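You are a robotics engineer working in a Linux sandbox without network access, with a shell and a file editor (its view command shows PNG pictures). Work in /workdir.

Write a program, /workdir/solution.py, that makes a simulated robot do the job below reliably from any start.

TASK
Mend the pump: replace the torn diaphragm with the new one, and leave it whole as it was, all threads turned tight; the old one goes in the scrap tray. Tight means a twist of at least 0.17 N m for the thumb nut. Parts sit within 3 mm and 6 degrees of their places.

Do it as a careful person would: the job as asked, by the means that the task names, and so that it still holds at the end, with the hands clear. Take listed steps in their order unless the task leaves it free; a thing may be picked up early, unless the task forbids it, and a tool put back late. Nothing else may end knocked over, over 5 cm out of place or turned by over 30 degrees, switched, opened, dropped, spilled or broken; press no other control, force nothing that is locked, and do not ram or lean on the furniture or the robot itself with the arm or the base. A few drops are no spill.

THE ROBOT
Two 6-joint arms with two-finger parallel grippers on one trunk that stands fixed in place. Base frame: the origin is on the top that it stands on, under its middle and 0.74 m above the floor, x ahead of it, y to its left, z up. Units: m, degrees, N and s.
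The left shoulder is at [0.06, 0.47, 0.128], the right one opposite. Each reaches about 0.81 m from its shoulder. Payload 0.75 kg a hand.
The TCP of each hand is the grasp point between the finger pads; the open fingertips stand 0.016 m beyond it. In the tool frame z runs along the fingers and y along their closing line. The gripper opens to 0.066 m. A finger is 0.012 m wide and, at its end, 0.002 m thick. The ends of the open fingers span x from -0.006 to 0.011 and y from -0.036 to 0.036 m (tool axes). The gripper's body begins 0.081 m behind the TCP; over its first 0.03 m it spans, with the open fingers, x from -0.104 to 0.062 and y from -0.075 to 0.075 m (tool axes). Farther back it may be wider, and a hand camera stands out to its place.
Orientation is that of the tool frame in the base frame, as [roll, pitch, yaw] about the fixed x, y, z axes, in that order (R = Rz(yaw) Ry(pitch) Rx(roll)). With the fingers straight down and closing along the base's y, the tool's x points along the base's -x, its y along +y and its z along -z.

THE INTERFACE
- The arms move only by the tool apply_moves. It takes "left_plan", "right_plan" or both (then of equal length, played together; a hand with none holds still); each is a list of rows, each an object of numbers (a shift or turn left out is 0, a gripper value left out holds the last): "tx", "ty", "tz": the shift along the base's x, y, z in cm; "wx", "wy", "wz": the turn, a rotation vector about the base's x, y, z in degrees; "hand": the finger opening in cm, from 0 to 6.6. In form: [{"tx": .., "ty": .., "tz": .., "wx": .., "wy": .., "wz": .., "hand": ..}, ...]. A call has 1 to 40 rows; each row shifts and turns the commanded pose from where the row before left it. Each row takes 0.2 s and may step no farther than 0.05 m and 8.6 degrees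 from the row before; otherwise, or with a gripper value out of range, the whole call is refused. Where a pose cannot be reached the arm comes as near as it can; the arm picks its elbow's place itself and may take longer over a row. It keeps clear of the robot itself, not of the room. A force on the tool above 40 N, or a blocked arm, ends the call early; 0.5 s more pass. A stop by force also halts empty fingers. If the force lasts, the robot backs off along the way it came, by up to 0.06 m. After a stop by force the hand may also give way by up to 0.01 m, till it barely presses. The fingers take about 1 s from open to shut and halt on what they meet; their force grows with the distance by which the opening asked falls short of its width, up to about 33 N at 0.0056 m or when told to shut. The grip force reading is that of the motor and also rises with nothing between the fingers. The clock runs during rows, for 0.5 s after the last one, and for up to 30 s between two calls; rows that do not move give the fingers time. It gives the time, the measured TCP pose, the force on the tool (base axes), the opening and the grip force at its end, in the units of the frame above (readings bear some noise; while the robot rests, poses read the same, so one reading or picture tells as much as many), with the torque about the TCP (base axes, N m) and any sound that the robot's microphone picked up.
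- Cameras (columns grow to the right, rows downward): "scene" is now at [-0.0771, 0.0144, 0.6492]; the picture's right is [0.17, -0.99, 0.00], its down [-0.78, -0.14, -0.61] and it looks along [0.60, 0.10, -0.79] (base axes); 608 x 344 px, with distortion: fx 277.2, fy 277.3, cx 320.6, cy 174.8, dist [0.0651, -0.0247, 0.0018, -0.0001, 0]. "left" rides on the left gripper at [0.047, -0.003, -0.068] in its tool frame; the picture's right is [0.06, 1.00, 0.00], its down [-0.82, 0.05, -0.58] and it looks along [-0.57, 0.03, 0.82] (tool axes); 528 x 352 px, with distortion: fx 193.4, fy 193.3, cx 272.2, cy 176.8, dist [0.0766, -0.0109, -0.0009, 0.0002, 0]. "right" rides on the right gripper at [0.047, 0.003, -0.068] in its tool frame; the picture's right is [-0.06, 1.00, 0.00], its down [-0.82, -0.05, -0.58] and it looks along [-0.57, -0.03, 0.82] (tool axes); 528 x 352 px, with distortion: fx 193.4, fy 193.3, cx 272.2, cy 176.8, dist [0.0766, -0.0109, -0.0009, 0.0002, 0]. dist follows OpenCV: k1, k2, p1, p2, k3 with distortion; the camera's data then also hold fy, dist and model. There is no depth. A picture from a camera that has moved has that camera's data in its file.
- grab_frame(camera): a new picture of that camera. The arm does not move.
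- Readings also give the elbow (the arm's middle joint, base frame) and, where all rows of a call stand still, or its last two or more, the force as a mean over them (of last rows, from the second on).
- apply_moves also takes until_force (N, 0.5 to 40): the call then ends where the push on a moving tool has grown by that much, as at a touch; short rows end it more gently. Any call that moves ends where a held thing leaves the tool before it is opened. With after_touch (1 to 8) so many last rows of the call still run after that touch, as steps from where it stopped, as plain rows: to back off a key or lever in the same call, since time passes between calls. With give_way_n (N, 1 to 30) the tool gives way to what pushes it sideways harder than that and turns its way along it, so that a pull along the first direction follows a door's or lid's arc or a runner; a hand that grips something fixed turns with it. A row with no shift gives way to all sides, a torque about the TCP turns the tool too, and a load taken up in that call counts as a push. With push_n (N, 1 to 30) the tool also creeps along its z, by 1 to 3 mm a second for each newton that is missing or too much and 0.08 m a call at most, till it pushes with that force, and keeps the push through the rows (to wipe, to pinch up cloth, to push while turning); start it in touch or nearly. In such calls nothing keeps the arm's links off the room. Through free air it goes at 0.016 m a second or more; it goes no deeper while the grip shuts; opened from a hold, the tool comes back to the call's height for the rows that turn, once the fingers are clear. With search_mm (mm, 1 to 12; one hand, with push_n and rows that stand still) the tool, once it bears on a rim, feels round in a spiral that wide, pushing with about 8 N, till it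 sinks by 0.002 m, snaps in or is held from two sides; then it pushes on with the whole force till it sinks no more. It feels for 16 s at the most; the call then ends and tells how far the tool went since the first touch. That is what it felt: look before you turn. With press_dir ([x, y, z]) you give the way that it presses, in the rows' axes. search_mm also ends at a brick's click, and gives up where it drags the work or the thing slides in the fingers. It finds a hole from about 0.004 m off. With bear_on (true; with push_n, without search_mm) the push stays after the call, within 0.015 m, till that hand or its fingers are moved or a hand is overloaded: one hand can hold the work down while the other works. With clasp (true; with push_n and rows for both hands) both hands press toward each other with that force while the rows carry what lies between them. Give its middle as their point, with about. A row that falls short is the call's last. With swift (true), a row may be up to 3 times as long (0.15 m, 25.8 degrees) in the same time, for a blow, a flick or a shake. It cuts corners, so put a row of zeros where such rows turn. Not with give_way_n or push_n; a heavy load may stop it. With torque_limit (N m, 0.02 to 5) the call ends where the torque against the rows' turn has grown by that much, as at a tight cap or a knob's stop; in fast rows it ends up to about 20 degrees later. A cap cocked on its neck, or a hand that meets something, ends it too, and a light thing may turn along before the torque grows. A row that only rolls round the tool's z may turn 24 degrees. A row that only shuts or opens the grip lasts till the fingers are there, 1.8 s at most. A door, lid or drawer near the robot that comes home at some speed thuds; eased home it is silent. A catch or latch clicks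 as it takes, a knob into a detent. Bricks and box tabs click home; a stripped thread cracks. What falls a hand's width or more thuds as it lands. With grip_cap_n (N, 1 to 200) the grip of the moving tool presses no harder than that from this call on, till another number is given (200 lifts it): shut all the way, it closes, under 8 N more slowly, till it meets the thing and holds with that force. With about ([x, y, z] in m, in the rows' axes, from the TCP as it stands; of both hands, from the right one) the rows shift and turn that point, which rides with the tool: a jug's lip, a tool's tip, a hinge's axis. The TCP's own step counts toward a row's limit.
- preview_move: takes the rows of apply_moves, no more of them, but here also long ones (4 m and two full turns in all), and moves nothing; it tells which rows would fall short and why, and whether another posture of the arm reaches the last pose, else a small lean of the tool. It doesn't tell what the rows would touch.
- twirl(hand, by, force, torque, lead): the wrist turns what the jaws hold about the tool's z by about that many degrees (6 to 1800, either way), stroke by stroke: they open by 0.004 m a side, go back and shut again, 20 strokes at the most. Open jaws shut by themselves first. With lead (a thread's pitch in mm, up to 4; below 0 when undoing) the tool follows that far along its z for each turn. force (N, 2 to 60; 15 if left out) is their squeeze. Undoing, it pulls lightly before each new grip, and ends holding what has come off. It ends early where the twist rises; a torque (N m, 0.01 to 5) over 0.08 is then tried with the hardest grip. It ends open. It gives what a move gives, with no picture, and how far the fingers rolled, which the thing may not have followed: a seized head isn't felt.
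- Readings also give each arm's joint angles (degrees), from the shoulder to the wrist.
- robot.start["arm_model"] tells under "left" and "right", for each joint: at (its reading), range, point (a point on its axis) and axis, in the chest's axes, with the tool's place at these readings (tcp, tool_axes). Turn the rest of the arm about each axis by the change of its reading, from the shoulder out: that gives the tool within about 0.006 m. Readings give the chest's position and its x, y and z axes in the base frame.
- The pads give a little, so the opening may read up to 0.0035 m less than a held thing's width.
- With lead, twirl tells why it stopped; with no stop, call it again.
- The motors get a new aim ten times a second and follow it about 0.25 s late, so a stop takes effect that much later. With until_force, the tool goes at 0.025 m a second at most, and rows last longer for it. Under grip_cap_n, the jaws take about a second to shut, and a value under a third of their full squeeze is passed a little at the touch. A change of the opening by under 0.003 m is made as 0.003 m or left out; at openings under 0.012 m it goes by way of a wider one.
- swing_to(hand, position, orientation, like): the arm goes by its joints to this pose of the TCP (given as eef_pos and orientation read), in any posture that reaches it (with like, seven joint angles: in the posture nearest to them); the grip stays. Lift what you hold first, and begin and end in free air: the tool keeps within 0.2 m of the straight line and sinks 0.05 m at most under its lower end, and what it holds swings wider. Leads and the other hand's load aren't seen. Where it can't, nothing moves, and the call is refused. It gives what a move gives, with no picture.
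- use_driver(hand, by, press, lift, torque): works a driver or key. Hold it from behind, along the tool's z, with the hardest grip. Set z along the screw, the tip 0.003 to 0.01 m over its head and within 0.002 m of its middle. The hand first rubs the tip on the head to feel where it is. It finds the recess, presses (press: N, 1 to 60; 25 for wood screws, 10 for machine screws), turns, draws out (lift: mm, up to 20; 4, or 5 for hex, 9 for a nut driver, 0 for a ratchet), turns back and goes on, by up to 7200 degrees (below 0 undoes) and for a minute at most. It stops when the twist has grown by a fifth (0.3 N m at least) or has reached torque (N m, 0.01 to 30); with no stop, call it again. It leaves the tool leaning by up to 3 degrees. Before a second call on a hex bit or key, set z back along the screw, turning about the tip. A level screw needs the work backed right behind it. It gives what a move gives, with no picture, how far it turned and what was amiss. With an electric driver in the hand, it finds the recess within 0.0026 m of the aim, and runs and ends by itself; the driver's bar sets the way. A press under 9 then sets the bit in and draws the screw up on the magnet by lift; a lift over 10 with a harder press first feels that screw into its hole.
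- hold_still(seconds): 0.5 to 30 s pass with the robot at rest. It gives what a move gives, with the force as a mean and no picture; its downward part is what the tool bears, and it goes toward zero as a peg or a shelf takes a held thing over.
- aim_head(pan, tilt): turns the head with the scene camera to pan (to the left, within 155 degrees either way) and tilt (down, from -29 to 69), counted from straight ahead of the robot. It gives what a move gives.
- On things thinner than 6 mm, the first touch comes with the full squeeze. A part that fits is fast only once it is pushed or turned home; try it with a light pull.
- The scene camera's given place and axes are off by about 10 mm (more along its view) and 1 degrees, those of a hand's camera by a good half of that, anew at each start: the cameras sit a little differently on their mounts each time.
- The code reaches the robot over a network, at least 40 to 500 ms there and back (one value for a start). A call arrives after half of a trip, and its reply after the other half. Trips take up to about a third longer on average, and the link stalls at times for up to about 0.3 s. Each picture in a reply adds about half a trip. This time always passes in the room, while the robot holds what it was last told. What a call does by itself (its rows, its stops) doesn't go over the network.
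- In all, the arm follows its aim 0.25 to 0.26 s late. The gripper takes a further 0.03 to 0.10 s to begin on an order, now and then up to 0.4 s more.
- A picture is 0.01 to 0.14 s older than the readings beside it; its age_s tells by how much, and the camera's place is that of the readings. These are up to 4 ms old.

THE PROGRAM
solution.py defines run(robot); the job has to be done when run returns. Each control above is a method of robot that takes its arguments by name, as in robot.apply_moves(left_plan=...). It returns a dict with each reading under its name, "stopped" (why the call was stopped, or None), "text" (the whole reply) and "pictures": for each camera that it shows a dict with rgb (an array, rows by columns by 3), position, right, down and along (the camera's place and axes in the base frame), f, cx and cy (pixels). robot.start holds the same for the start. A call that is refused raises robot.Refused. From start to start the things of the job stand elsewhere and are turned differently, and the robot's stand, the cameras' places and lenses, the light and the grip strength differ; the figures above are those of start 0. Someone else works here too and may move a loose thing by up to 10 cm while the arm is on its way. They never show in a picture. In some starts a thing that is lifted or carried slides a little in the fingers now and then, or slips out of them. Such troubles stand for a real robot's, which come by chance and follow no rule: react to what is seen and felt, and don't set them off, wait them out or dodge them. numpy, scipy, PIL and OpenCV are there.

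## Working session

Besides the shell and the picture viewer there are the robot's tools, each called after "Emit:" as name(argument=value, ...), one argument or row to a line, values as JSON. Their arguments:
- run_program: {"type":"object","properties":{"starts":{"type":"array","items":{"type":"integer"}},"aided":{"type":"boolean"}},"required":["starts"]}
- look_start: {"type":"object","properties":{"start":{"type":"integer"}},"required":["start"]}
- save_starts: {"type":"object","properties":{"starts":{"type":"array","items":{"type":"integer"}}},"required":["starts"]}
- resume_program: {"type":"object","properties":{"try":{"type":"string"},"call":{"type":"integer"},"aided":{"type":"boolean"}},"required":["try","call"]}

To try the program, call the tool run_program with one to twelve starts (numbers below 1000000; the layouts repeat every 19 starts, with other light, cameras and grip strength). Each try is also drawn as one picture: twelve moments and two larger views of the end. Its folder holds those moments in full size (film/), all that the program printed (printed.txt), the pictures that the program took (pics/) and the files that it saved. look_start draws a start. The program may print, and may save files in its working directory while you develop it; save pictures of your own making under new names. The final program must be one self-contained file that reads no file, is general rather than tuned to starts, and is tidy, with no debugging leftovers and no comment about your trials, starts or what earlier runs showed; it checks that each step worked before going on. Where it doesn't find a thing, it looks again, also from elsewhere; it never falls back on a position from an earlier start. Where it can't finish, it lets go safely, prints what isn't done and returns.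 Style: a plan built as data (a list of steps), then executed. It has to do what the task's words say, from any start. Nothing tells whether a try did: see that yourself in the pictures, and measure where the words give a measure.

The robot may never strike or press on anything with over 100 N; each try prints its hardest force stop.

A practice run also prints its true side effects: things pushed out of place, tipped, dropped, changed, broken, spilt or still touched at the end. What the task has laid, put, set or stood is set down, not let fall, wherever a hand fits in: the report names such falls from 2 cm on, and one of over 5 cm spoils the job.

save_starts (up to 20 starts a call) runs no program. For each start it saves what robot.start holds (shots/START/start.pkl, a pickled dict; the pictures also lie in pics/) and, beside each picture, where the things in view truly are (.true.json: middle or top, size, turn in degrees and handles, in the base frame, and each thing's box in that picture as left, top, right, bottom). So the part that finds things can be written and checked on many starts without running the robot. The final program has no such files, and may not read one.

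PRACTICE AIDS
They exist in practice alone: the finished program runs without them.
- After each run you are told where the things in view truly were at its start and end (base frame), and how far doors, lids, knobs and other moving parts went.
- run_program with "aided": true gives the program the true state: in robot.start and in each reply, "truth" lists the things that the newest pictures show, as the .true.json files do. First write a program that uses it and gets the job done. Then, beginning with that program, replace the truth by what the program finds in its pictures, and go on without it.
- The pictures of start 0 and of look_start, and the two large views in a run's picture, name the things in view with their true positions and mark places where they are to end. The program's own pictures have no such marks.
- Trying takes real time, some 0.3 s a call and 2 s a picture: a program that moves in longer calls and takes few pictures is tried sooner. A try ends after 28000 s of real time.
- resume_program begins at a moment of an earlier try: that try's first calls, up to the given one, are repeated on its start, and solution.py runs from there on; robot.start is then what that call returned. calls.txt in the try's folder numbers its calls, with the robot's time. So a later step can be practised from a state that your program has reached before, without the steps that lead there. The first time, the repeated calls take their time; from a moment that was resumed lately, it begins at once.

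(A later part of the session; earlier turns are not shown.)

```bash
cd /workdir && cat src/e_arm.py
```

```text
# ---------------------------------------------------------------- an arm

JOINTS = [0, 1, 3, 4, 5, 6]
PAD_MIDDLE = 0.002


class Chain:
    """The kinematics of an arm's six moving joints, in radians."""

    def __init__(self, start, side):
        model = start["arm_model"][side]
        chest = frame(start["chest position"], np.array(start["chest axes"]).T)
        self.zero, self.limits = np.radians(model["at"])[JOINTS], np.radians(model["range"])[JOINTS]
        self.points = carry(chest, np.array(model["point"])[JOINTS])
        axes = np.array(model["axis"])[JOINTS] @ chest[:3, :3].T
        self.axes = axes / np.linalg.norm(axes, axis=1)[:, None]
        self.tool = chest @ frame(model["tcp"], Rotation.from_matrix(np.array(model["tool_axes"]).T).as_matrix())
        self.shoulder = self.points[1]
        self.anticlockwise = -np.sign(self.axes[5] @ self.tool[:3, 2])

    def links(self, joints):
        """The tool's pose, and a point on each joint with its axis."""
        moved, points, axes = np.eye(4), [], []
        for point, axis, angle in zip(self.points, self.axes, joints - self.zero):
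            points.append(carry(moved, point))
            axes.append(moved[:3, :3] @ axis)
            rotation = turn(axis * angle)
            moved = moved @ frame(point - rotation @ point, rotation)
        return moved @ self.tool, np.array(points), np.array(axes)

    def pose(self, joints):
        return self.links(joints)[0]

    def jacobian(self, joints):
        pose, points, axes = self.links(joints)
        return pose, np.vstack([np.cross(axes, pose[:3, 3] - points).T, axes.T])

    def solve(self, pose, joints):
        for _ in range(30):
            reached, moves = self.jacobian(joints)
            step = np.linalg.solve(moves.T @ moves + 1e-6 * np.eye(6), moves.T @ apart(pose, reached))
            joints = joints + step * 0.4 / max(np.abs(step).max(), 0.4)
            if np.abs(step).max() < 1e-5:
                break
        return joints

    def bearing(self, place):
        return np.degrees(np.arctan2(*(place - self.shoulder)[1::-1]))

    def posture(self, pose):
        """Joints with the elbow up that reach a pose with some room to spare, or None."""
        wrist = carry(pose, np.array([0, 0, -0.2]))
        if not 0.2 < np.linalg.norm(wrist - self.shoulder) < 0.597:
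            return None
        joints = np.radians([self.bearing(wrist) * self.axes[0, 2], 10, 90, 0, 80, 0])
        joints[5] = np.radians(wrap(yaw_of(pose) - yaw_of(self.pose(joints)))) * self.anticlockwise
        joints = self.solve(pose, joints)
        low, high = self.limits.T + np.radians([[6], [-6]])
        folded = joints[4] > np.radians(113) and abs(joints[5]) > np.pi / 2
        fits = np.all((low < joints) & (joints < high)) and not folded
        return joints if fits and np.abs(apart(pose, self.pose(joints))).max() < 1e-3 else None


class Calibration:
    """Kalman filter for what an arm's readings miss.

    Its state: joint offsets, the camera's place on the tool, and the poses of the pump and of one loose thing.
    """
    SLOTS = {"pump": slice(12, 18), "loose": slice(18, 24)}

    def __init__(self, chain, mount):
        self.chain, self.nominal_mount = chain, mount
        self.anchors = dict.fromkeys(self.SLOTS, np.eye(4))
        self.state = np.zeros(24)
        self.spread = np.diag(np.r_[0.015, 0.015, 0.015, 0.04, 0.04, 0.04, [0.005] * 3, [0.008] * 3, [0] * 12] ** 2)

    def tool(self, joints):
        return self.chain.pose(joints + self.state[:6])

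    def mount(self):
        return self.nominal_mount @ twist(self.state[6:12])

    def place(self, slot):
        return self.anchors[slot] @ twist(self.state[self.SLOTS[slot]])

    def expect(self, slot, pose, height_error, lean_error):
        """Start afresh with a thing near this pose."""
        part, axes = self.SLOTS[slot], np.kron(np.eye(2), pose[:3, :3])
        errors = np.array([0.02, 0.02, height_error, lean_error, lean_error, 0.15])
        self.anchors = {**self.anchors, slot: pose}
        self.state[part], self.spread[part], self.spread[:, part] = 0, 0, 0
        self.spread[part, part] = axes.T @ np.diag(errors ** 2) @ axes

    def linearise(self, slot, joints, state):
        """A slot's pose in the camera's frame (None: the tool's), its slopes, and what the state can't explain."""
        def seen(x):
            in_camera = inv(self.nominal_mount @ twist(x[6:12]))
            if slot is None:
                return in_camera
            return in_camera @ inv(self.chain.pose(joints + x[:6])) @ self.anchors[slot] @ twist(x[self.SLOTS[slot]])
        pose = seen(state)
        lever = np.eye(6)
        lever[:3, 3:] = -np.cross(AXES, (inv(pose) @ inv(self.mount()))[:3, 3]).T
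        wobble = lever @ np.diag(np.repeat([0.0004, 0.0015], 3) ** 2) @ lever.T * (1 if slot else 0.01)
        return pose, slopes(lambda step: untwist(inv(pose) @ seen(state + step)), 24), wobble

    def predict(self, slot, joints):
        pose, moves, wobble = self.linearise(slot, joints, self.state)
        return pose, moves @ self.spread @ moves.T + wobble

    def update(self, slot, joints, fit):
        state = self.state
        for _ in range(3):
            pose, moves, wobble = self.linearise(slot, joints, state)
            noise = np.linalg.inv(fit.information + np.eye(6)) + wobble
            gain = self.spread @ moves.T @ np.linalg.inv(moves @ self.spread @ moves.T + noise)
            state = self.state + gain @ (untwist(inv(pose) @ fit.pose) + moves @ (state - self.state))
        kept = np.eye(24) - gain @ moves
        self.state, self.spread = state, kept @ self.spread @ kept.T + gain @ noise @ gain.T


class Friction:
    """Kalman filter for how far each soft joint rests from its command: a sag, and a lag either way."""
    LAG = np.radians([0.15, 0.90, 0.47, 0.11, 0.15, 0.10])

    def __init__(self):
        self.state = np.r_[np.radians([0, -1, -0.25, 0, 0, 0]), self.LAG]
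        self.spread = np.diag(np.radians([0.1, 0.3, 0.3, 0.15, 0.15, 0.1, 0.03, 0.1, 0.07, 0.03, 0.03, 0.03]) ** 2)

    def lead(self, way):
        return self.state[:6] + way * self.state[6:]

    def learn(self, way, travel, lead):
        far = np.abs(travel).max()
        self.spread += np.diag(np.r_[0.0003 + min(far, 0.5) * np.array([8, 20, 15, 12, 12, 6]) / 1000,
                                     (0.005 + 0.15 * min(far, 1)) * self.LAG] ** 2)
        for joint in np.flatnonzero(way):
            moves = np.r_[np.eye(6)[joint], np.eye(6)[joint] * way]
            miss = lead[joint] - moves @ self.state
            if abs(travel[joint]) > np.radians(0.08) or miss * way[joint] > 0:
                gain = self.spread @ moves / (moves @ self.spread @ moves + np.radians(0.05) ** 2)
                self.state += gain * miss
                self.spread -= np.outer(gain, moves @ self.spread)
        self.state[6:] = np.clip(self.state[6:], 0.5 * self.LAG, 1.6 * self.LAG)


def finger_corners(gap, side):
    """Corners of a finger that the hand's camera sees, in the tool's frame."""
    corners = [(0.0088, 0, 0.016), (-0.00105, 0, 0.016), (-0.02317, 0.00619, -0.045),
               (0.00883, 0.0017, 0.016), (0.01704, 0.0199, -0.025)]
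    return (corners + AXES[1] * gap / 2) * (1, side, 1)


def fingers_shape(gap):
    shape = Shape()
    for side in (-1, 1):
        corners = finger_corners(gap, side)
        for a, b, count in ((0, 1, 8), (1, 2, 40), (3, 4, 30)):
            shape.line(corners[a], corners[b], count, np.array([1, 0, -1.0]))
    return shape


class Arm:
    """Moves one arm to where it truly is meant to be, and takes its pictures."""

    def __init__(self, robot, side):
        self.robot, self.side = robot, side
        self.chain, self.friction = Chain(robot.start, side), Friction()
        camera = View(robot.start["pictures"][side]).place
        self.calibration = Calibration(self.chain, inv(self.read_pose(robot.start)) @ camera)
        self.load = self.grip = self.command = None
        self.way, self.grip_seen, self.finger_quality = np.zeros(6), False, 0.92
        self.read(robot.start)
        self.find_fingers(robot.start["pictures"][side])

    def read_pose(self, reply):
        axes = Rotation.from_euler("xyz", reply[self.side + "_orientation"], degrees=True).as_matrix()
        return frame(reply[self.side + "_eef_pos"], axes)

    def read(self, reply):
        joints = np.radians(reply[self.side + "_joint angles"])[JOINTS]
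        self.joints = (joints + self.chain.solve(self.read_pose(reply), joints)) / 2
        self.gap = reply[self.side + "_finger_gap"]
        self.lift, self.torque = reply[self.side + "_force"][2], reply[self.side + "_torque"][2]

    @property
    def pose(self):
        return self.calibration.tool(self.joints)

    def reach_to(self, pose):
        return span(frame(self.chain.shoulder), pose)

    def posture(self, pose):
        joints = self.chain.posture(pose)
        return None if joints is None else joints - self.calibration.state[:6]

    def take_command(self):
        """Give the arm a known command where it stands; at the start and after a stop it has none."""
        if self.command is None:
            command = self.joints + self.friction.lead(0)
            pose = self.chain.pose(command)
            self.read(self.robot.swing_to(
                hand=self.side, position=pose[:3, 3].tolist(), like=np.insert(np.degrees(command), 2, 0).tolist(),
                orientation=Rotation.from_matrix(pose[:3, :3]).as_euler("xyz", degrees=True).tolist()))
            self.command, self.way = command, np.zeros(6)

    def play(self, commands, opening=None, wait=0, **options):
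        """Run through joint commands, one a row; the fingers move after some. False if a torque limit ended it."""
        poses = [self.chain.pose(command) for command in [self.command, *commands]]
        steps = [apart(b, a) * np.repeat([100, 180 / np.pi], 3) for a, b in zip(poses, poses[1:])]
        rows = [dict(zip(("tx", "ty", "tz", "wx", "wy", "wz"), step.tolist())) for step in steps]
        if opening is not None:
            rows[wait:] = [dict(row, hand=100 * opening) for row in rows[wait:]]
        for first in range(0, len(rows), 40):
            self.command = None
            reply = self.robot.apply_moves(**{self.side + "_plan": rows[first:first + 40]}, **options)
            self.read(reply)
            if self.load and (self.gap < self.load.kind.width - 0.008 or "left the tool" in reply["text"]):
                lost, self.load = self.load, None
                lost.place(self.pose @ self.grip, astray=True)
                raise Setback(f"the {lost.name} slipped out of the fingers")
            if reply["stopped"] and "torque_limit" in options:
                return False
            if reply["stopped"]:
                raise Setback(f"the {self.side} arm was stopped: {reply['stopped']}")
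        self.command = commands[-1]
        return True

    def follow(self, path, free=True):
        """Lead each joint along a path by its sag and its lag; in free air, learn both on arrival."""
        self.take_command()
        before, aim, way, commands = self.joints, self.joints, np.zeros(6), []
        for joints in path:
            moving = np.abs(joints - aim) > np.radians(0.025)
            way, aim = np.where(moving, np.sign(joints - aim), way), np.where(moving, joints, aim)
            commands.append(np.where(way, aim + self.friction.lead(way), self.command))
        self.play(commands + commands[-1:] * 2)
        self.way = np.where(way, way, self.way)
        if free:
            self.friction.learn(way, self.joints - before, self.command - self.joints)

    def sweep(self, joints):
        """Go to a posture with all joints turning evenly."""
        poses = [self.chain.pose(q) for q in np.linspace(self.joints, joints, 9)]
        steps = np.array([apart(b, a) for a, b in zip(poses, poses[1:])])
        rows = 8 * max(np.linalg.norm(steps[:, :3], axis=1).max() / 0.025,
                       np.linalg.norm(steps[:, 3:], axis=1).max() / np.radians(6))
        shares = np.r_[0.3, 1:int(rows) + 2] / (int(rows) + 1)
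        self.follow(self.joints + np.outer(shares, joints - self.joints))

    def move(self, pose, step=0.012, free=True):
        """Go to a nearby pose in a straight line."""
        start, offsets = self.pose, self.calibration.state[:6]
        way = apart(pose, start)
        rows = int(max(np.linalg.norm(way[:3]) / step, np.linalg.norm(way[3:]) / np.radians(5))) + 1
        path = [self.joints + offsets]
        for row in range(rows):
            path.append(self.chain.solve(between(start, pose, (row + 1) / rows), path[-1]))
        self.follow(path[1:] - offsets, free)

    def settle(self, pose, level=0.0004, height=0.0012):
        """Creep on to a pose, sparing the two stiff joints where the wrist can make up for them."""
        allowed = np.r_[level, level, height, [np.radians(0.4)] * 3]
        for _ in range(6):
            reached, moves = self.chain.jacobian(self.joints + self.calibration.state[:6])
            miss, moves = apart(pose, reached) / allowed, moves / allowed[:, None]
            if np.linalg.norm(miss) < 1.4:
                return
            options = []
            for stiff in ((), (1,), (2,), (1, 2)):
                used, step = [0, *stiff, 3, 4, 5], np.zeros(6)
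                step[used] = np.linalg.lstsq(moves[:, used], miss, rcond=None)[0]
                jolt = sum(np.sum((moves[:, j] * np.radians(0.05 if step[j] * self.way[j] > 0 else 0.12)) ** 2)
                           for j in stiff)
                options.append((np.sum((moves @ step - miss) ** 2) + jolt, step))
            self.follow([self.joints + min(options, key=lambda option: option[0])[1]])

    def lower(self, pose, push=9):
        """Go straight down in steps, shorter where the arm is stiff. Returns how far above a pose it came to bear."""
        aim = height = self.pose[2, 3] - pose[2, 3]
        idle, step = max(self.lift, 0), min(0.008 * self.reach_to(pose), 0.0035)
        while height > 0.0015 and height - aim < 2 * step and self.lift < idle + push:
            aim = max(aim - step, 0) if aim > 0.0015 else aim - 0.002
            self.move(shifted(pose, UP * aim), 0.02, free=False)
            height, idle = self.pose[2, 3] - pose[2, 3], min(idle, max(self.lift, 0))
        return height

    def fingers(self, opening, force=None):
        """Set the fingers, with the joints eased first so that the hand neither presses nor creeps."""
        self.take_command()
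        self.way = np.zeros(6)
        self.play([self.joints + self.friction.lead(0)] * 4, opening, 2, **({"grip_cap_n": force} if force else {}))

    def roll(self, by, **options):
        """Turn the last joint's command alone, by degrees anticlockwise from above."""
        self.take_command()
        goal = self.command + np.eye(6)[5] * np.radians(by) * self.chain.anticlockwise
        return self.play(np.linspace(self.command, goal, int(abs(by) / 23) + 2)[1:], **options)

    @property
    def rolled(self):
        return np.degrees(self.joints[5]) * self.chain.anticlockwise

    def find_fingers(self, picture):
        """Learn how the camera sits against the fingers; each picture that fails lowers the demand on the next."""
        if self.finger_quality and not self.load:
            fit = self.observe(View(picture), None, fingers_shape(self.gap), self.finger_quality,
                               tries=24, reach=24, enough=2)
            self.finger_quality = None if fit else self.finger_quality - 0.04

    def look(self):
        """A picture from the hand, with the fingers masked."""
        picture = self.robot.grab_frame(camera=self.side)["pictures"][self.side]
        self.find_fingers(picture)
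        mount = self.calibration.mount()
        view = View(picture, self.pose @ mount)
        for side, edge in ((-1, 0), (1, view.width)):
            tip, far_tip, root, ridge_tip, ridge = view.project(carry(inv(mount), finger_corners(self.gap, side)))
            root = far_tip + (root - far_tip) * (view.height - far_tip[1]) / (root[1] - far_tip[1])
            knee = ridge_tip + (ridge - ridge_tip) * 35 / max(ridge[1] - ridge_tip[1], 12)
            corners = [ridge_tip, tip, far_tip, root, (edge, view.height), (edge, knee[1] - 8), knee]
            cv2.fillPoly(view.mask, [np.rint(corners).astype(np.int32)], 1)
        view.mask = cv2.dilate(view.mask, np.ones((7, 7), np.uint8))
        return view

    def covers(self):
        """What the hand holds, as it stands before the camera."""
        return [(self.load.kind.shape, inv(self.calibration.mount()) @ self.grip)] if self.load else []

    def observe(self, view, slot, shape, least=0.6, **options):
        """Fit a shape where the calibration expects it, and learn from a good fit."""
        fit = measure(view, shape, *self.calibration.predict(slot, self.joints), self.covers(), **options)
        if fit.quality < least:
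            return None
        self.calibration.update(slot, self.joints, fit)
        return fit

    def hold(self, thing, pose):
        """Note that the pads have shut on a thing at this pose, which centres it and turns it square."""
        kind, grip = thing.kind, inv(self.pose) @ pose
        pitch = np.degrees(np.arctan2(grip[0, 2], grip[2, 2]))
        yaw = 180 * (pitch > 0) if kind is NUT else 90 * round(yaw_of(pitched(-pitch) @ grip) / 90)
        self.grip = frame(carry(grip, UP * kind.middle) * (1, 0, 1)) @ pitched(pitch) @ upright(-UP * kind.middle, yaw)
        self.load, self.grip_seen = thing, True
        thing.place()

    def see_grip(self, view):
        """Measure how the load sits in the fingers, where it may have slid or swung. Returns by how much it has."""
        kind, grip, mount = self.load.kind, self.grip, self.calibration.mount()
        pivot, down, fits = frame(carry(grip, UP * kind.middle)), -self.pose[2, :3] * (1, 0, 1), []
        moves = slopes(lambda step: untwist(inv(grip) @ pivot @ twist(step) @ inv(pivot) @ grip), 6)
        for slide, swing, handicap in ((0, 0.015, 0), (0.007, 0.015, 0.06), (0.007, 0.25, 0.15)):
            spread = np.diag(np.square([0.001, 0.001, 0.001, 0.015, swing, 0.04]))
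            spread[:3, :3] += np.outer(down, down) * slide ** 2
            guess = inv(mount) @ shifted(grip, down * slide)
            fit = measure(view, kind.shape, guess, moves @ spread @ moves.T, tries=24 if slide else 6)
            fits.append((fit.quality - handicap, fit))
            if fits[-1][0] > 0.72:
                break
        fit = max(fits, key=lambda scored: scored[0])[1]
        self.grip_seen = fit.quality > 0.55
        self.grip = mount @ fit.pose if self.grip_seen else grip
        return distance(self.grip, grip)

    def look_past_load(self):
        """A picture that checks the grip, and then has the load masked."""
        view = self.look()
        self.see_grip(view)
        view.hide(*self.covers()[0])
        return view

    @property
    def holds_square(self):
        kind = self.load.kind
        slid = np.linalg.norm(carry(self.grip, UP * kind.middle) - (PAD_MIDDLE, 0, kind.depth))
        return self.grip_seen and slid < 0.008 and lean_of(DOWNWARD @ self.grip) < 9
```

```bash
cd /workdir && sed -n 1,380p src/g_job.py
```

```text
# ---------------------------------------------------------------- the bench: getting about and finding things

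class Bench:
    """What is known of the bench, and the means to get about on it and to learn more."""

    def __init__(self, robot):
        self.robot = robot
        self.arms = [Arm(robot, side) for side in ("left", "right")]
        self.nuts = [Thing(f"{which} nut", NUT, seat) for which, seat in zip(("first", "second"), NUT_SEATS)]
        self.head = Thing("head", HEAD, HEAD_SEAT)
        self.torn = Thing("torn diaphragm", DIAPHRAGM, DIAPHRAGM_SEAT)
        self.new = Thing("new diaphragm", DIAPHRAGM, DIAPHRAGM_SEAT)
        self.new.place(laid=True, astray=True)
        self.things = [*self.nuts, self.head, self.torn, self.new]
        self.fitter = self.pump = self.tray = self.leaflet = self.free = None
        self.resting = set()

    def other(self, arm):
        return self.arms[arm is self.arms[0]]

    def holder(self, thing):
        return next((arm for arm in self.arms if arm.load is thing), None)

    def loose(self, but=None):
        return [thing for thing in self.things if thing.pose is not None and not thing.astray and thing is not but]

    def assembly(self):
        return Shape((STAND, np.zeros(3)), *((t.kind.shape, t.seat) for t in self.things if t.seat is not None))

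    def blocks(self, but=None, pump=True):
        placed = [(t.kind.shape, t.pose) for t in self.loose(but)] + [(TRAY, self.tray)]
        placed += [(self.assembly(), self.pump)] * pump
        blocks = [Block(pose, *solid) for shape, pose in placed if pose is not None for solid in shape.solids()]
        return blocks + POLE + ([] if self.leaflet is None else leaflet_blocks(self.leaflet))

    def travel(self, arm, pose):
        """Take one arm to a pose while the other rests."""
        self.rest(self.other(arm))
        self.resting.discard(arm)
        self.journey(arm, pose)

    def gets_to(self, arm, pose):
        """Travel to a pose if there is a way."""
        try:
            self.travel(arm, pose)
        except NoWay:
            return False
        return True

    def journey(self, arm, pose):
        goal = arm.posture(pose)
        route = [] if goal is None else best_route(arm, goal, self.blocks())
        if not route:
            raise NoWay(f"the {arm.side} arm has no clear way")
        for joints in route:
            arm.sweep(joints)
            if np.linalg.norm(apart(arm.calibration.tool(joints), arm.pose)[:3]) > 0.02:
                arm.command = None
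                raise Setback(f"the {arm.side} arm fell short")

    def rest(self, arm):
        if arm not in self.resting:
            self.journey(arm, fingers_down(arm.chain.shoulder * (1, 1, 0) + (0.24, 0, 0.335), 0))
            self.resting.add(arm)

    def rest_both(self):
        for arm in self.arms:
            self.rest(arm)

    # ---- looking from the head

    def scan(self, pans, tilt=62):
        views = []
        for pan in pans:
            self.robot.aim_head(pan=pan, tilt=tilt)
            views.append(View(self.robot.grab_frame(camera="scene")["pictures"]["scene"]))
        return views

    def find_leaflet(self):
        views = [View(self.robot.start["pictures"]["scene"])] + self.scan((-130, -65, 0, 65, 130))
        score, pose = search(views, leaflet_cues(), (0.1, 0), 0.75, 0.01, range(0, 360, 4), count=1)[0]
        self.leaflet = pose if score > 0.48 else None

    def spot(self, cues, step, yaws, least, views=()):
        """Yields (pose, view) of likely finds, best first, from more and more turns of the head."""
        for pans, tilt in ((None, 0), ((0,), 62), ((45, -45), 55), ((90, -90), 66)):
            if pans:
                self.rest_both()
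                views = self.scan(pans, tilt)
            hits = [(*hit, view) for view in views for hit in search([view], cues, (0.2, 0), 0.62, step, yaws)]
            yield from (hit[1:] for hit in sorted(hits, key=lambda hit: -hit[0]) if hit[0] > least)

    def find_tray(self, views=()):
        pose, _ = next(self.spot(TRAY_CUES, 0.005, range(0, 180, 6), 0.4, views), (None, None))
        if pose is None:
            raise Setback("the scrap tray is not to be seen")
        self.tray = pose

    def survey(self):
        """Find the pump and the tray, and note for each place how far the bare bench reaches round it."""
        self.rest_both()
        views = self.scan((50, -50, 0))
        self.pump, _ = next(self.spot(PUMP_CUES, 0.003, range(0, 360, 10), 0.62, views), (None, None))
        if self.pump is None:
            raise Setback("the pump is not to be seen")
        self.find_tray(views)
        grid = level_grid((0.2, 0), 60, 0.01, 0.0)
        green = sum(top_view([view], "green", grid)[0] for view in views) > 0.5
        green = cv2.morphologyEx(green.astype(np.uint8), cv2.MORPH_CLOSE, np.ones((2, 2), np.uint8))
        self.free = np.c_[grid[..., :2].reshape(-1, 2), cv2.distanceTransform(green, cv2.DIST_L2, 5).ravel() * 0.01]
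        self.fitter = min(self.arms, key=lambda arm: arm.reach_to(self.pump))

    # ---- looking at the pump from the hand

    def round_the_pump(self):
        """Yields the fitting hand's pictures of the pump from one side after another."""
        arm = self.fitter
        bearing = arm.chain.bearing(self.pump[:3, 3])
        for turned, back, height in ((0, 0.03, 0.25), (70, 0.03, 0.22), (140, 0.02, 0.2), (-60, 0.04, 0.2),
                                     (-130, 0.02, 0.2), (0, 0.05, 0.195), (35, 0.06, 0.23), (-30, 0.0, 0.22)):
            pose = fingers_down((*self.pump[:2, 3], height), bearing + turned) @ frame((back, 0, 0))
            if room(arm, [pose], self.blocks()) > 0.012 and self.gets_to(arm, pose):
                yield arm.look()

    def measure_pump(self):
        """Look at the pump from several sides, which calibrates the fitting arm and places the leaflet better."""
        views = []
        for view in self.round_the_pump():
            if self.see_pump(view, 0.65) if views else self.first_sight(view):
                views.append(view)
            if len(views) == 6:
                break
        if len(views) < 3:
            raise Setback("the pump could not be measured")
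        if self.leaflet is not None:
            yaws = yaw_of(self.leaflet) + np.arange(-6, 7, 1.5)
            score, pose = search(views, leaflet_cues(), self.leaflet[:2, 3], 0.04, 0.004, yaws, count=1)[0]
            self.leaflet = pose if score > 0.62 else self.leaflet

    def first_sight(self, view):
        """Find the pump in a hand's picture, and which way its arrow points."""
        arm, options = self.fitter, dict(pinned=at(0.15, circle(0.02, 2)), tries=40)
        score, pose = search([view], PUMP_CUES, self.pump[:2, 3], 0.07, 0.002, range(0, 360, 6), count=1)[0]
        arm.calibration.expect("pump", pose, 0.002, 0.004)
        fit = measure(view, self.assembly(), *arm.calibration.predict("pump", arm.joints), **options)
        if score < 0.4 or fit.quality < 0.65:
            return None
        arm.calibration.expect("pump", pose @ facing(HEAD, view, fit.pose @ frame(HEAD_SEAT)), 0.002, 0.004)
        return self.see_pump(view, 0.65, **options)

    def see_pump(self, view, least=0.6, **options):
        fit = self.fitter.observe(view, "pump", self.assembly(), least, **options)
        self.pump = self.fitter.calibration.place("pump")
        return fit

    def see_seated(self, thing, view):
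        """Whether a part shows at its home on the pump. If so it is noted there, a nut at the height seen."""
        self.see_pump(view)
        kind, play = thing.kind, THREAD_LENGTH / 2 * (thing.kind is NUT)
        seated = inv(view.place) @ self.pump @ frame(thing.home + UP * play)
        errors = [0.0007, 0.0007, 0.001 + play, 0.02, 0.02, 0.02]
        fit = measure(view, kind.shape, seated, np.diag(np.square(errors)))
        miss = untwist(inv(seated) @ fit.pose)
        if fit.quality < 0.52 or np.hypot(*miss[:2]) > 0.0025 or abs(miss[2]) > 0.003 + play:
            return False
        thing.place(seat=thing.home + UP * (play + np.clip(miss[2], -play, play)))
        return True

    def check_seat(self, thing):
        if not self.see_seated(thing, self.fitter.look()):
            thing.place(self.pump @ frame(thing.seat), astray=True)
            raise Setback(f"the {thing.name} does not show on its seat")

    # ---- looking for loose things

    def may_be(self, thing, pose, view):
        """False for a find that is another thing, floats in the air, or lies behind the pump or the leaflet."""
        pump, eye, top = self.assembly(), view.place[:3, 3], pose[None, :3, 3] + UP * 0.015
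        screens = [(pump, self.pump)] + ([] if self.leaflet is None else [(SHEET, self.leaflet @ BOARD)])
        if any(shape.hides(carry(inv(place), eye), carry(inv(place), top))[0] for shape, place in screens):
            return False
        spot = (inv(self.pump) @ pose)[:2, 3]
        floors = [centre[2] + half[2] for centre, half in pump.boxes if np.all(np.abs(spot) < half[:2])] or [0]
        rests = thing.kind is not NUT or np.abs(np.array(floors) - pose[2, 3]).min() < 0.003
        others = [(t, t.pose) for t in self.loose(thing)]
        others += [(nut, self.pump @ frame(nut.seat)) for nut in self.nuts if nut.seat is not None]
        return rests and all(span(pose, place) > 0.4 * (thing.kind.width + t.kind.width) for t, place in others)

    def see_loose(self, arm, thing, view, place):
        """Search a picture for a loose thing round a place, and measure it. True if it is there."""
        kind = thing.kind
        hits = search([view], kind.cues, place[:2, 3], 0.14, 0.0015, kind.yaws)
        for centre, half in self.assembly().boxes if kind is NUT and not thing.laid else ():
            hits += search([view], kind.cues, self.pump[:2, 3], 0.09, 0.0015, kind.yaws, centre[2] + half[2])
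        for score, pose in sorted(hits, key=lambda hit: span(hit[1], place) - hit[0]):
            if score > 0.45 and self.may_be(thing, pose, view):
                if kind is NUT and not thing.laid:
                    thing.views = thing.views[-3:] if span(pose, thing.pose) < 0.02 else []
                    pose = likeliest_lie(thing.views + [view], pose[:3, 3])
                arm.calibration.expect("loose", pose, *((0.002, 0.007) if thing.laid else (0.005, 0.08)))
                if self.track(arm, thing, view, pinned=at(kind.middle, circle(0.015, 2))):
                    return True
        return False

    def track(self, arm, thing, view, **options):
        """Measure a loose thing where the arm expects it, and which way round it lies."""
        fit = arm.observe(view, "loose", thing.kind.shape, **options)
        if fit:
            thing.pose, thing.astray = arm.calibration.place("loose") @ facing(thing.kind, view, fit.pose), False
            thing.views.append(view)
        return fit

    def see_again(self, arm, thing):
        """Look once more at a thing that this arm has just seen. True if it lies where and as it did."""
        before, view = thing.pose, arm.look()
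        seen = thing.laid and self.track(arm, thing, view) or self.see_loose(arm, thing, view, before)
        return seen and span(thing.pose, before) < 0.012 and thing.pose[:3, 2] @ before[:3, 2] > 0.87

    def viewpoints(self, arm, place):
        """Yields clear tool poses, best first, from which the hand's camera sees a place."""
        options, blocks, pump = [], self.blocks(), self.assembly()
        patch = carry(inv(self.pump), at(0.015, circle(0.025, 6, place[:2, 3])))
        for yaw, (back, height) in product(range(0, 360, 30), ((0.055, 0.11), (0.01, 0.11), (0.09, 0.17),
                                                               (0.02, 0.17), (0.03, 0.22), (0.14, 0.22))):
            pose = fingers_down((*place[:2, 3], height), yaw) @ frame((back, 0, 0))
            if (posture := arm.posture(pose)) is not None:
                hidden = pump.hides((inv(self.pump) @ pose @ arm.calibration.mount())[:3, 3], patch, 0.003).mean()
                options.append((height + abs(back - height / 2) + 0.02 * abs(posture[5]) + 0.4 * hidden, pose))
        return (pose for _, pose in sorted(options, key=lambda o: o[0]) if room(arm, [pose], blocks) > 0.02)

    def sight(self, arm, thing, place, sides=2):
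        """Go and look round a place for a loose thing, from other sides if the first shows nothing."""
        tried = []
        for pose in self.viewpoints(arm, place):
            if all(pose[2, 3] > 0.15 and abs(wrap(yaw_of(pose) - yaw)) > 80 for yaw in tried):
                tried.append(yaw_of(pose))
                if self.gets_to(arm, pose) and self.see_loose(arm, thing, arm.look(), place):
                    return True
                if len(tried) == sides:
                    break
        return False

    def guesses(self, thing):
        """Yields places to look at, each with a number of sides: the last one, the head's finds, and all round."""
        kind, tried = thing.kind, []
        if thing.pose is not None:
            yield thing.pose, 3
        for pose, view in self.spot(kind.cues, 0.0025, kind.yaws, 0.7):
            if len(tried) < 5 and self.may_be(thing, pose, view) and all(span(pose, t) > 0.05 for t in tried):
                tried.append(pose)
                yield pose, 2
        centre = (self.pump if thing.pose is None else thing.pose)[:2, 3]
        for place in at(0, circle(0.17, 6, centre), circle(0.34, 10, centre)):
            yield frame(place), 1

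    def find(self, thing):
        """Look for a thing that is astray: on the pump if it was lost over that, and then on the bench."""
        if not thing.astray:
            return
        if thing.pose is not None and span(thing.pose, self.pump) < 0.07 and thing.pose[2, 3] > 0.09:
            for view in islice(self.round_the_pump(), 3):
                if self.see_seated(thing, view) or self.see_loose(self.fitter, thing, view, thing.pose):
                    return
        for place, sides in self.guesses(thing):
            if self.sight(min(self.arms, key=lambda arm: arm.reach_to(place)), thing, place, sides):
                return
        raise Setback(f"the {thing.name} is not to be seen")


# ---------------------------------------------------------------- the job: taking, laying down and fitting

CARRY_FORCE, SPIN_FORCE, FULL_FORCE = 16, 10, 200
PITCHES, MOST_LEAN = (0, -22, 22, -32, 32, -40, 40), 41
PROBES = [(0, 0), (0, 0), *circle(0.0016, 6), *circle(0.003, 6)]
NUT_GRASP_HEIGHT, NUT_CLEARED = 0.022, 0.034
TIGHT, AIMED_TWIST = 0.2, 0.25


def grasp(kind, pose, yaw, pitch=0.0):
    """The tool's pose on a thing that lies at a pose, with the fingertips off the ground."""
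    middle = pose @ frame(UP * kind.middle) @ pitched(-tilt_of(kind, pose))
    tool = middle @ upright(UP * 0, yaw) @ pitched(pitch) @ fingers_down((PAD_MIDDLE, 0, kind.depth), 0)
    tips = np.vstack([finger_corners(kind.opening, side)[:2] for side in (-1, 1)])
    return shifted(tool, UP * max(heights(kind, pose).min() + 0.003 - carry(tool, tips)[:, 2].min(), 0))


def turns_up(nut):
    return (nut.seat[2] - nut.home[2]) / THREAD_LENGTH * THREAD_TURNS


def seat_after(nut, turns):
    """Where a nut sits once it is turned up its thread by so many turns more."""
    return nut.home + UP * THREAD_LENGTH * np.clip((turns_up(nut) + turns) / THREAD_TURNS, 0, 1)


def covered(view, colour, place, cells):
    """The share of the ground round a place that shows in a picture and is not of a colour."""
    layer, shown = top_view([view], colour, level_grid(place[:2, 3], cells, 0.004, 0.003))
    return np.mean((layer < 0.2) & (shown > 0))


class Job(Bench):
    """The actions that the plan is made of. Each goes on from wherever things are, so it can be tried again."""

    def descend(self, arm, pose, top):
        """Bring the open fingers down round something whose top is at this height."""
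        arm.move(above := shifted(pose, UP * max(top + 0.022 - pose[2, 3], 0)))
        arm.settle(above, 0.0008, 0.002)
        short = arm.lower(pose)
        if short > 0.007:
            raise Setback("the fingers met something on the way down")
        arm.settle(shifted(pose, UP * short * (short > 0.002)), 0.0007)

    def shut_on(self, arm, thing, pose, force=CARRY_FORCE):
        arm.fingers(0, force)
        if abs(arm.gap - thing.kind.width) > 0.004:
            arm.fingers(thing.kind.opening)
            thing.place(pose, astray=True)
            raise Setback(f"the fingers missed the {thing.name}")

    def let_go(self, arm, rise):
        thing, arm.load = arm.load, None
        arm.fingers(thing.kind.opening)
        arm.move(shifted(arm.pose, UP * rise))

    def seating(self, thing, grip):
        """The pose on the pump, if any, to which the fitting arm can bring a thing that it holds so."""
        places = [upright(thing.home, yaw) for yaw in thing.kind.same]
        return choose(self.fitter, [(self.pump @ place @ inv(grip), 0, place) for place in places],
                      self.blocks(but=thing, pump=False), thing.kind.opening)

    def grasps(self, arm, thing, pose):
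        """Options for taking a thing: best with the fingers down or, if it is tipped, half way to its axis."""
        kind, options = thing.kind, []
        for yaw in kind.grasps:
            unfit = arm is self.fitter and kind is not NUT and self.seating(
                thing, inv(grasp(kind, np.eye(4), yaw))) is None
            for pitch in PITCHES:
                tool = grasp(kind, pose, yaw, pitch)
                lean = max(abs(pitch), lean_of(inv(pose) @ tool @ DOWNWARD))
                if abs(tool[:3, 1] @ pose[:3, 2]) < 0.1:
                    options.append((tool, 0.001 * lean + 0.05 * unfit, tool))
        return options

    def take_up(self, thing, first):
        """Pick a loose thing up, with the first arm if it can."""
        kind, seen = thing.kind, False
        reach = {arm: arm.reach_to(thing.pose) for arm in self.arms}
        for arm in sorted(self.arms, key=lambda arm: 0 if arm is first and reach[arm] < 0.58 else reach[arm]):
            if reach[arm] < 0.68 and self.sight(arm, thing, thing.pose):
                seen = True
                tool = choose(arm, self.grasps(arm, thing, thing.pose), self.blocks(but=thing), kind.opening, 0.002)
                if tool is not None:
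                    break
        else:
            thing.place(thing.pose, astray=not seen)
            raise Setback(f"no hand can get at the {thing.name}" if seen else f"the {thing.name} is not where it was")
        self.travel(arm, shifted(tool, UP * 0.045))
        arm.fingers(kind.opening)
        if not self.see_again(arm, thing):
            raise Setback(f"the {thing.name} does not lie as it did")
        tool = min((tool for tool, _, _ in self.grasps(arm, thing, thing.pose)),
                   key=lambda tool: np.linalg.norm(apart(tool, arm.pose)[3:]))
        self.descend(arm, tool, heights(kind, thing.pose).max())
        if not self.see_again(arm, thing):
            thing.laid = False
            raise Setback(f"the {thing.name} does not lie between the fingers")
        self.shut_on(arm, thing, thing.pose)
        arm.hold(thing, thing.pose)
        arm.move(shifted(arm.pose, UP * 0.04))
        arm.see_grip(arm.look())

    def take_off(self, thing):
        """Draw the head or the diaphragm up off the studs."""
        arm, kind = self.fitter, thing.kind
        holds = [grasp(kind, frame(thing.seat), yaw) for yaw in kind.grasps]
        hold = choose(arm, [(self.pump @ hold, 0, hold) for hold in holds], self.blocks(pump=False))
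        if hold is None:
            raise Setback(f"there is no room to take the {thing.name}")
        self.travel(arm, shifted(self.pump @ hold, UP * (STUD_TIP + 0.04 - hold[2, 3])))
```

```bash
cd /workdir && sed -n 380,709p src/g_job.py; cat src/h_plan.py
```

```text
        self.travel(arm, shifted(self.pump @ hold, UP * (STUD_TIP + 0.04 - hold[2, 3])))
        arm.fingers(kind.opening)
        self.see_pump(arm.look())
        self.descend(arm, self.pump @ hold, STUD_TIP)
        self.see_pump(arm.look())
        self.shut_on(arm, thing, self.pump @ frame(thing.seat))
        arm.hold(thing, self.pump @ frame(thing.seat))
        self.draw_off(arm)

    def draw_off(self, arm):
        arm.move(shifted(arm.pose, UP * (STUD_TIP + 0.018 - (arm.pose @ arm.grip)[2, 3])), 0.004, free=False)
        arm.see_grip(arm.look())

    def part_head(self):
        """Draw the head off alone. Where the diaphragm's corners have gone with it, seat both and try anew."""
        self.find(self.head)
        for _ in range(2):
            if self.head.seat is not None:
                self.take_off(self.head)
                view = self.fitter.look()
                corners = carry(self.pump, at(HEAD_SEAT[2], circle(0.0345, 8)[1::2]))
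                nearest = np.argsort(np.linalg.norm(corners - view.place[:3, 3], axis=1))[:2]
                if top_view([view], "dark", corners[None, nearest])[0].max() < 0.4:
                    self.fit(self.head)

    def take(self, thing, first):
        """Get a thing into a hand from wherever it is. Returns that arm."""
        self.find(thing)
        if thing.seat is not None:
            (self.undo if thing.kind is NUT else self.take_off)(thing)
        elif not self.holder(thing):
            self.take_up(thing, first)
        return self.holder(thing)

    def fetch(self, thing, arm):
        """Get a thing squarely into this arm's fingers, by way of the bench if it needs both arms or righting."""
        for _ in range(6):
            if self.take(thing, arm) is arm and arm.holds_square:
                return
            self.lay_down(self.holder(thing), arm)
        raise Setback(f"the {thing.name} could not be brought into the {arm.side} hand")

    def clear_places(self, arm, taker):
        """Yields places on the bare bench that both arms reach, the handiest first."""
        places, bare = self.free[:, :2], self.free[:, 2]
        for other in (self.tray, self.pump, *(thing.pose for thing in self.loose())):
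            bare = np.minimum(bare, np.linalg.norm(places - other[:2, 3], axis=1) - 0.045)
        reach = {a: np.linalg.norm(places - a.chain.shoulder[:2], axis=1) for a in self.arms}
        farther = np.maximum(reach[arm], reach[taker])
        cost = np.linalg.norm(places - arm.pose[:2, 3], axis=1) * 0.5 + 4 * np.maximum(0.09 - bare, 0)
        cost += 3 * np.maximum(farther - 0.47, 0) + 2 * np.maximum(0.29 - reach[arm], 0)
        cost += np.maximum(0.1 - places[:, 0], 0)
        cost += 0.15 * ramp(reach[self.other(arm)], 0.66, 0.56) * (taker is arm)
        usable = (bare > 0.045) & (farther < 0.575) & (reach[arm] > 0.24)
        while usable.any():
            place = places[usable][cost[usable].argmin()]
            yield np.r_[place, 0]
            usable &= np.linalg.norm(places - place, axis=1) > 0.019

    def parking(self, arm, taker):
        """A pose for the load on the bench, as near to upright as the hand can bring it, that suits the taker too."""
        thing, kind, blocks = arm.load, arm.load.kind, self.blocks()
        tilts = [tilt + more for tilt in kind.tilts for more in (0, 6, 12, 18)]
        tilt = next((t for t in tilts if lean_of(pitched(t) @ inv(arm.grip) @ DOWNWARD) < MOST_LEAN), 0)
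        for least, place in product((0.02, 0.012, 0.003), self.clear_places(arm, taker)):
            options = [(lying(kind, place, yaw, tilt) @ inv(arm.grip), 0, yaw) for yaw in range(0, 360, 30)]
            while (yaw := choose(arm, options, blocks, least=least)) is not None:
                grasps = self.grasps(taker, thing, lying(kind, place, yaw, tilt_of(kind, pitched(tilt))))
                ideal = min(handicap for _, handicap, _ in grasps)
                if choose(taker, [g for g in grasps if g[1] < ideal + 0.009], blocks, least=least) is not None:
                    return lying(kind, place, yaw, tilt)
                options = [option for option in options if option[2] != yaw]
        raise Setback(f"there is no clear place for the {thing.name}")

    def set_down(self, arm, pose):
        """Lower the load from just above a pose till it bears, let go, and see how it lies."""
        thing = arm.load
        arm.move(shifted(pose, UP * 0.012) @ inv(arm.grip))
        depth = 0.012 - arm.lower(shifted(pose, UP * -0.012) @ inv(arm.grip))
        if abs(depth) > (0.009 if arm.grip_seen else 0.02):
            raise Setback(f"the {thing.name} did not come to rest as expected")
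        thing.place(frame((*(arm.pose @ arm.grip)[:2, 3], pose[2, 3]), pose[:3, :3]), laid=lean_of(pose) < 1,
                    astray=True)
        self.let_go(arm, 0.05)
        arm.calibration.expect("loose", thing.pose, 0.002, 0.005)
        self.see_again(arm, thing)
        thing.laid = not thing.astray and lean_of(thing.pose) < 10
        if thing.astray:
            raise Setback(f"the {thing.name} does not show where it was laid")

    def lay_down(self, arm, taker):
        """Lay an arm's load at a clear place on the bench."""
        pose = self.parking(arm, taker)
        arrived = self.gets_to(arm, shifted(pose, UP * 0.045) @ inv(arm.grip))
        if not arrived or covered(arm.look_past_load(), "green", pose, 8) > 0.08:
            self.free[:, 2] = np.minimum(self.free[:, 2], np.linalg.norm(self.free[:, :2] - pose[:2, 3], axis=1) - 0.03)
            raise Setback("something lies at the chosen place" if arrived else "there is no way to the chosen place")
        if lean_of(pose @ inv(arm.grip) @ DOWNWARD) > MOST_LEAN + 4:
            raise Setback(f"the {arm.load.name} has swung in the fingers")
        self.set_down(arm, pose)

    def lay_aside(self, thing):
        """Take a part off the pump and lay it upright on the bench."""
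        for _ in range(6):
            self.lay_down(self.take(thing, self.fitter), self.fitter)
            if thing.laid:
                return
        raise Setback(f"the {thing.name} could not be laid upright")

    def see_tray(self, arm):
        """Look at the tray from one side, where the load does not hide it."""
        stands = [fingers_down((*self.tray[:2, 3], 0.2), yaw) @ frame((-0.01, side, 0))
                  for yaw, side in product(range(0, 360, 30), (-0.16, 0.16))]
        stand = choose(arm, [(pose, 0.1 * span(pose, arm.pose), pose) for pose in stands], self.blocks())
        if stand is None:
            raise Setback("the tray is out of reach")
        self.travel(arm, stand)
        score, seen = search([arm.look_past_load()], TRAY_CUES, self.tray[:2, 3], 0.13, 0.002, range(0, 180, 3))[0]
        if score < 0.55:
            self.find_tray()
            raise Setback("the tray is not where it was")
        moved, self.tray = span(seen, self.tray), seen
        if moved > 0.04:
            raise Setback("the tray has been moved")

    def scrap(self, thing):
        """Lay a thing in the middle of the tray."""
        nearest = min(self.arms, key=lambda arm: arm.reach_to(self.tray))
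        arm = self.fitter if self.fitter.reach_to(self.tray) < 0.54 else nearest
        self.fetch(thing, arm)
        self.see_tray(arm)
        places = [self.tray @ upright((x, 0, TRAY_FLOOR), yaw) for x in (0, -0.015, 0.015) for yaw in (0, 90, 180, 270)]
        pose = choose(arm, [(p @ inv(arm.grip), span(p, self.tray) * 0.5, p) for p in places], self.blocks())
        if pose is None:
            raise Setback("the tray is out of reach")
        self.travel(arm, shifted(pose, UP * 0.05) @ inv(arm.grip))
        if covered(arm.look_past_load(), "red", pose, 11) > 0.05:
            raise Setback("the tray is not under the hand")
        self.set_down(arm, pose)
        view = thing.views[-1]
        view.hide(thing.kind.shape, inv(view.place) @ thing.pose)
        if not thing.laid or covered(view, "red", thing.pose, 10) > 0.1:
            raise Setback(f"the {thing.name} does not lie in the tray")

    def fit(self, thing):
        """Put a part over the studs and carry it down to its seat, a nut to the start of its thread."""
        self.find(thing)
        if thing.seat is not None:
            return
        arm, seat = self.fitter, thing.home + UP * THREAD_LENGTH * (thing.kind is NUT)
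        self.fetch(thing, arm)
        if (place := self.seating(thing, arm.grip)) is None:
            self.lay_down(arm, arm)
            raise Setback(f"there is no room to fit the {thing.name} as it is held")

        def tool(height, aside=(0, 0)):
            return self.pump @ shifted(place, (*aside, height - place[2, 3])) @ inv(arm.grip)

        self.travel(arm, tool(STUD_TIP + 0.02))
        height = STUD_TIP + 0.02
        for aside in PROBES:
            if height < STUD_TIP - 0.005:
                arm.move(tool(height + 0.002, aside), free=False)
            else:
                arm.move(tool(max(height, STUD_TIP + 0.004), aside), 0.004, free=False)
                self.line_up(lambda: tool(STUD_TIP + 0.004, aside))
            arm.lower(tool(seat[2] - 0.004, aside))
            arm.see_grip(arm.look())
            if (height := (inv(self.pump) @ arm.pose @ arm.grip)[2, 3]) < seat[2] + 0.003:
                break
        else:
            raise Setback(f"the {thing.name} does not go down to its seat")
        thing.place(seat=seat)
        self.let_go(arm, STUD_TIP + 0.04 - arm.pose[2, 3])
        self.check_seat(thing)

    def line_up(self, aim):
        """Bring the load over the studs, by pictures that show both."""
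        arm = self.fitter
        for _ in range(3):
            view = arm.look()
            slid = arm.see_grip(view)
            if not arm.holds_square:
                raise Setback(f"the {arm.load.name} does not sit well in the fingers")
            self.see_pump(view, 0.7)
            near = np.linalg.norm(apart(aim(), arm.pose)[:3]) < 0.003
            if not near:
                arm.move(aim(), 0.005)
            arm.settle(aim())
            if near and slid < 0.0008:
                return

    # ---- the nuts

    def on_nut(self, nut, roll, offset=0.0):
        """The tool's pose round a nut at a roll of the wrist, with the nut this far along the pads."""
        place = carry(self.pump, nut.seat + UP * NUT_GRASP_HEIGHT)
        yaw = self.fitter.chain.bearing(place) + roll - yaw_of(self.pump)
        return frame(place, self.pump[:3, :3]) @ fingers_down((0, 0, 0), yaw) @ frame((-offset, 0, 0))

    def stroke_ends(self, nut):
        """The widest range of rolls over which the hand on a nut keeps clear."""
        blocks = self.blocks(pump=False)
        runs = groupby(range(-140, 141, 10), lambda r: room(self.fitter, [self.on_nut(nut, r)], blocks, 0.035) > 0.004)
        widest = max((list(rolls) for clear, rolls in runs if clear), key=len, default=[])
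        if len(widest) < 8:
            raise Setback(f"there is no room to turn the {nut.name}")
        return widest[0], widest[-1]

    def reach_nut(self, nut, roll, offset=0.0):
        """Bring the open fingers round a nut on its stud, at a roll of the wrist."""
        arm, goal = self.fitter, self.on_nut(nut, roll)
        if span(arm.pose, goal) > 0.008 or arm.pose[2, 3] > goal[2, 3] + 0.012:
            self.travel(arm, shifted(self.on_nut(nut, roll, offset), UP * 0.03))
            arm.fingers(NUT.opening)
            self.see_pump(arm.look())
            self.descend(arm, self.on_nut(nut, roll, offset), nut.seat[2] + NUT_TOP)
        else:
            if (sunk := goal[2, 3] - arm.pose[2, 3]) > 0.003:
                arm.move(shifted(arm.pose, UP * sunk))
            arm.roll(roll - arm.rolled)
            arm.settle(self.on_nut(nut, arm.rolled, offset), 0.0006, 0.0018)

    def grip_nut(self, nut, force):
        self.shut_on(self.fitter, nut, self.pump @ frame(nut.seat), force)

    def stroke(self, nut, start, end, force, push=0.0, **options):
        """Turn a nut from one roll of the wrist to another. False if a torque limit ended it."""
        arm = self.fitter
        self.reach_nut(nut, start)
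        self.grip_nut(nut, force)
        if push:
            arm.move(shifted(arm.pose, UP * -push), free=False)
        return arm.roll(end - start, **options)

    def undo(self, nut):
        """Break a nut loose, spin it up the stud and lift it off."""
        arm = self.fitter
        low, high = self.stroke_ends(nut)
        self.reach_nut(nut, (low + high) / 2 - 20, PAD_MIDDLE)
        self.grip_nut(nut, FULL_FORCE)
        for _ in range(4):
            arm.roll(10)
        if abs(arm.torque) > 0.14:
            raise Setback(f"the {nut.name} does not come loose")
        turns, risen = (high - low) / 360, turns_up(nut)
        for _ in range(int(2 * THREAD_TURNS / turns)):
            arm.fingers(NUT_CLEARED)
            self.stroke(nut, low, high, CARRY_FORCE)
            risen += turns
            nut.seat = seat_after(nut, turns)
            if risen > THREAD_TURNS + 0.6 and self.comes_off(nut):
                return
        raise Setback(f"the {nut.name} does not come off")

    def comes_off(self, nut):
        """Try a light pull on a nut, and go on lifting if it follows."""
        arm, start = self.fitter, self.fitter.pose
        arm.move(shifted(start, UP * 0.005), 0.002, free=False)
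        risen = arm.pose[2, 3] - start[2, 3]
        if risen > 0.0025:
            arm.hold(nut, self.pump @ frame(nut.seat + UP * risen))
            self.draw_off(arm)
        return risen > 0.0025

    def run_down(self, nut):
        """Spin a nut down, at first with a light push, till it bears on the head; if it binds sooner, back it off."""
        self.fit(nut)
        arm = self.fitter
        low, high = self.stroke_ends(nut)
        turns = (high - low) / 360
        for left in reversed(range(int((THREAD_TURNS + 4) / turns))):
            push = 0.0015 * (turns_up(nut) > THREAD_TURNS / 2)
            free = self.stroke(nut, high, low, SPIN_FORCE, push, torque_limit=0.07)
            arm.fingers(NUT_CLEARED)
            nut.seat = seat_after(nut, -turns)
            if not (free and left):
                self.check_seat(nut)
                if turns_up(nut) < THREAD_TURNS / 2:
                    arm.move(shifted(arm.pose, UP * 0.035))
                    return
            if not free:
                self.stroke(nut, (low + high) / 2, high, CARRY_FORCE)
                arm.fingers(NUT_CLEARED)
        raise Setback(f"the {nut.name} does not run down")

    def tighten(self, nut):
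        """Turn a nut in small steps till the twist, less the wrist's own friction, is well past tight."""
        if nut.seat is None:
            self.run_down(nut)
        arm, best = self.fitter, 0

        def felt():
            arm.roll(-2)
            return arm.torque

        low, high = self.stroke_ends(nut)
        self.reach_nut(nut, (low + high) / 2 + 35, PAD_MIDDLE)
        friction, twists = max(np.mean([felt() for _ in range(3)]), 0.03), [0]
        self.grip_nut(nut, FULL_FORCE)
        while best < AIMED_TWIST and len(twists) < 30:
            twists.append(felt() - friction)
            best = max(best, min(twists[-2:]))
        arm.fingers(NUT.opening)
        if best < TIGHT:
            self.run_down(nut)
            raise Setback(f"the {nut.name} is not tight yet")
        arm.move(shifted(arm.pose, UP * 0.035))
        self.check_seat(nut)
        print(f"The {nut.name} is tight at {best:.2f} N m.")

    # ---- when something goes wrong

    def recover(self):
        """Take the hands straight up out of contact, opening those that hold nothing."""
        for arm in self.arms:
            if arm not in self.resting and self.pump is not None:
                if not arm.load:
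                    arm.fingers(DIAPHRAGM.opening if arm.gap > 0.045 else NUT.opening)
                on_pump = span(arm.pose, self.pump) < 0.05 and arm.pose[2, 3] > 0.1
                rise = (STUD_TIP + 0.05 if on_pump else 0.065) - arm.pose[2, 3]
                if rise > 0:
                    arm.move(shifted(arm.pose, UP * rise), 0.004, free=False)

    def empty_hands(self):
        for arm in self.arms:
            if arm.load:
                self.lay_down(arm, arm)


# ---------------------------------------------------------------- the plan

Step = namedtuple("Step", "words action arguments", defaults=[()])
ATTEMPTS = 9


def make_plan(job):
    first, second = job.nuts
    return [
        Step("find the leaflet, to keep clear of it", job.find_leaflet),
        Step("find the pump and the tray", job.survey),
        Step("measure the pump", job.measure_pump),
        Step("find the new diaphragm", job.find, [job.new]),
        Step("take the first nut off", job.lay_aside, [first]),
        Step("take the second nut off", job.lay_aside, [second]),
        Step("part the head from the torn diaphragm", job.part_head),
        Step("lay the head aside", job.lay_aside, [job.head]),
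        Step("put the torn diaphragm in the scrap tray", job.scrap, [job.torn]),
        Step("fit the new diaphragm", job.fit, [job.new]),
        Step("put the head back", job.fit, [job.head]),
        Step("put the first nut on and run it down", job.run_down, [first]),
        Step("put the second nut on and run it down", job.run_down, [second]),
        Step("tighten the first nut", job.tighten, [first]),
        Step("tighten the second nut", job.tighten, [second]),
        Step("take the hands clear", job.rest_both),
    ]


def carry_out(job, step, troubled=False):
    """Do a step, going at it again after each setback. True if it worked."""
    for _ in range(ATTEMPTS):
        try:
            if troubled:
                job.recover()
            step.action(*step.arguments)
            return True
        except (Setback, job.robot.Refused, ValueError) as trouble:
            print(f"{step.words}: {trouble}")
            troubled = True
    return False


def run(robot):
    job = Job(robot)
    plan = make_plan(job)
    for index, step in enumerate(plan):
        if not carry_out(job, step):
            for last in (Step("set down what is held", job.empty_hands), plan[-1]):
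                carry_out(job, last, troubled=True)
            print("Not done:", "; ".join(left.words for left in plan[index:]))
            return
    print("The pump is mended.")
```

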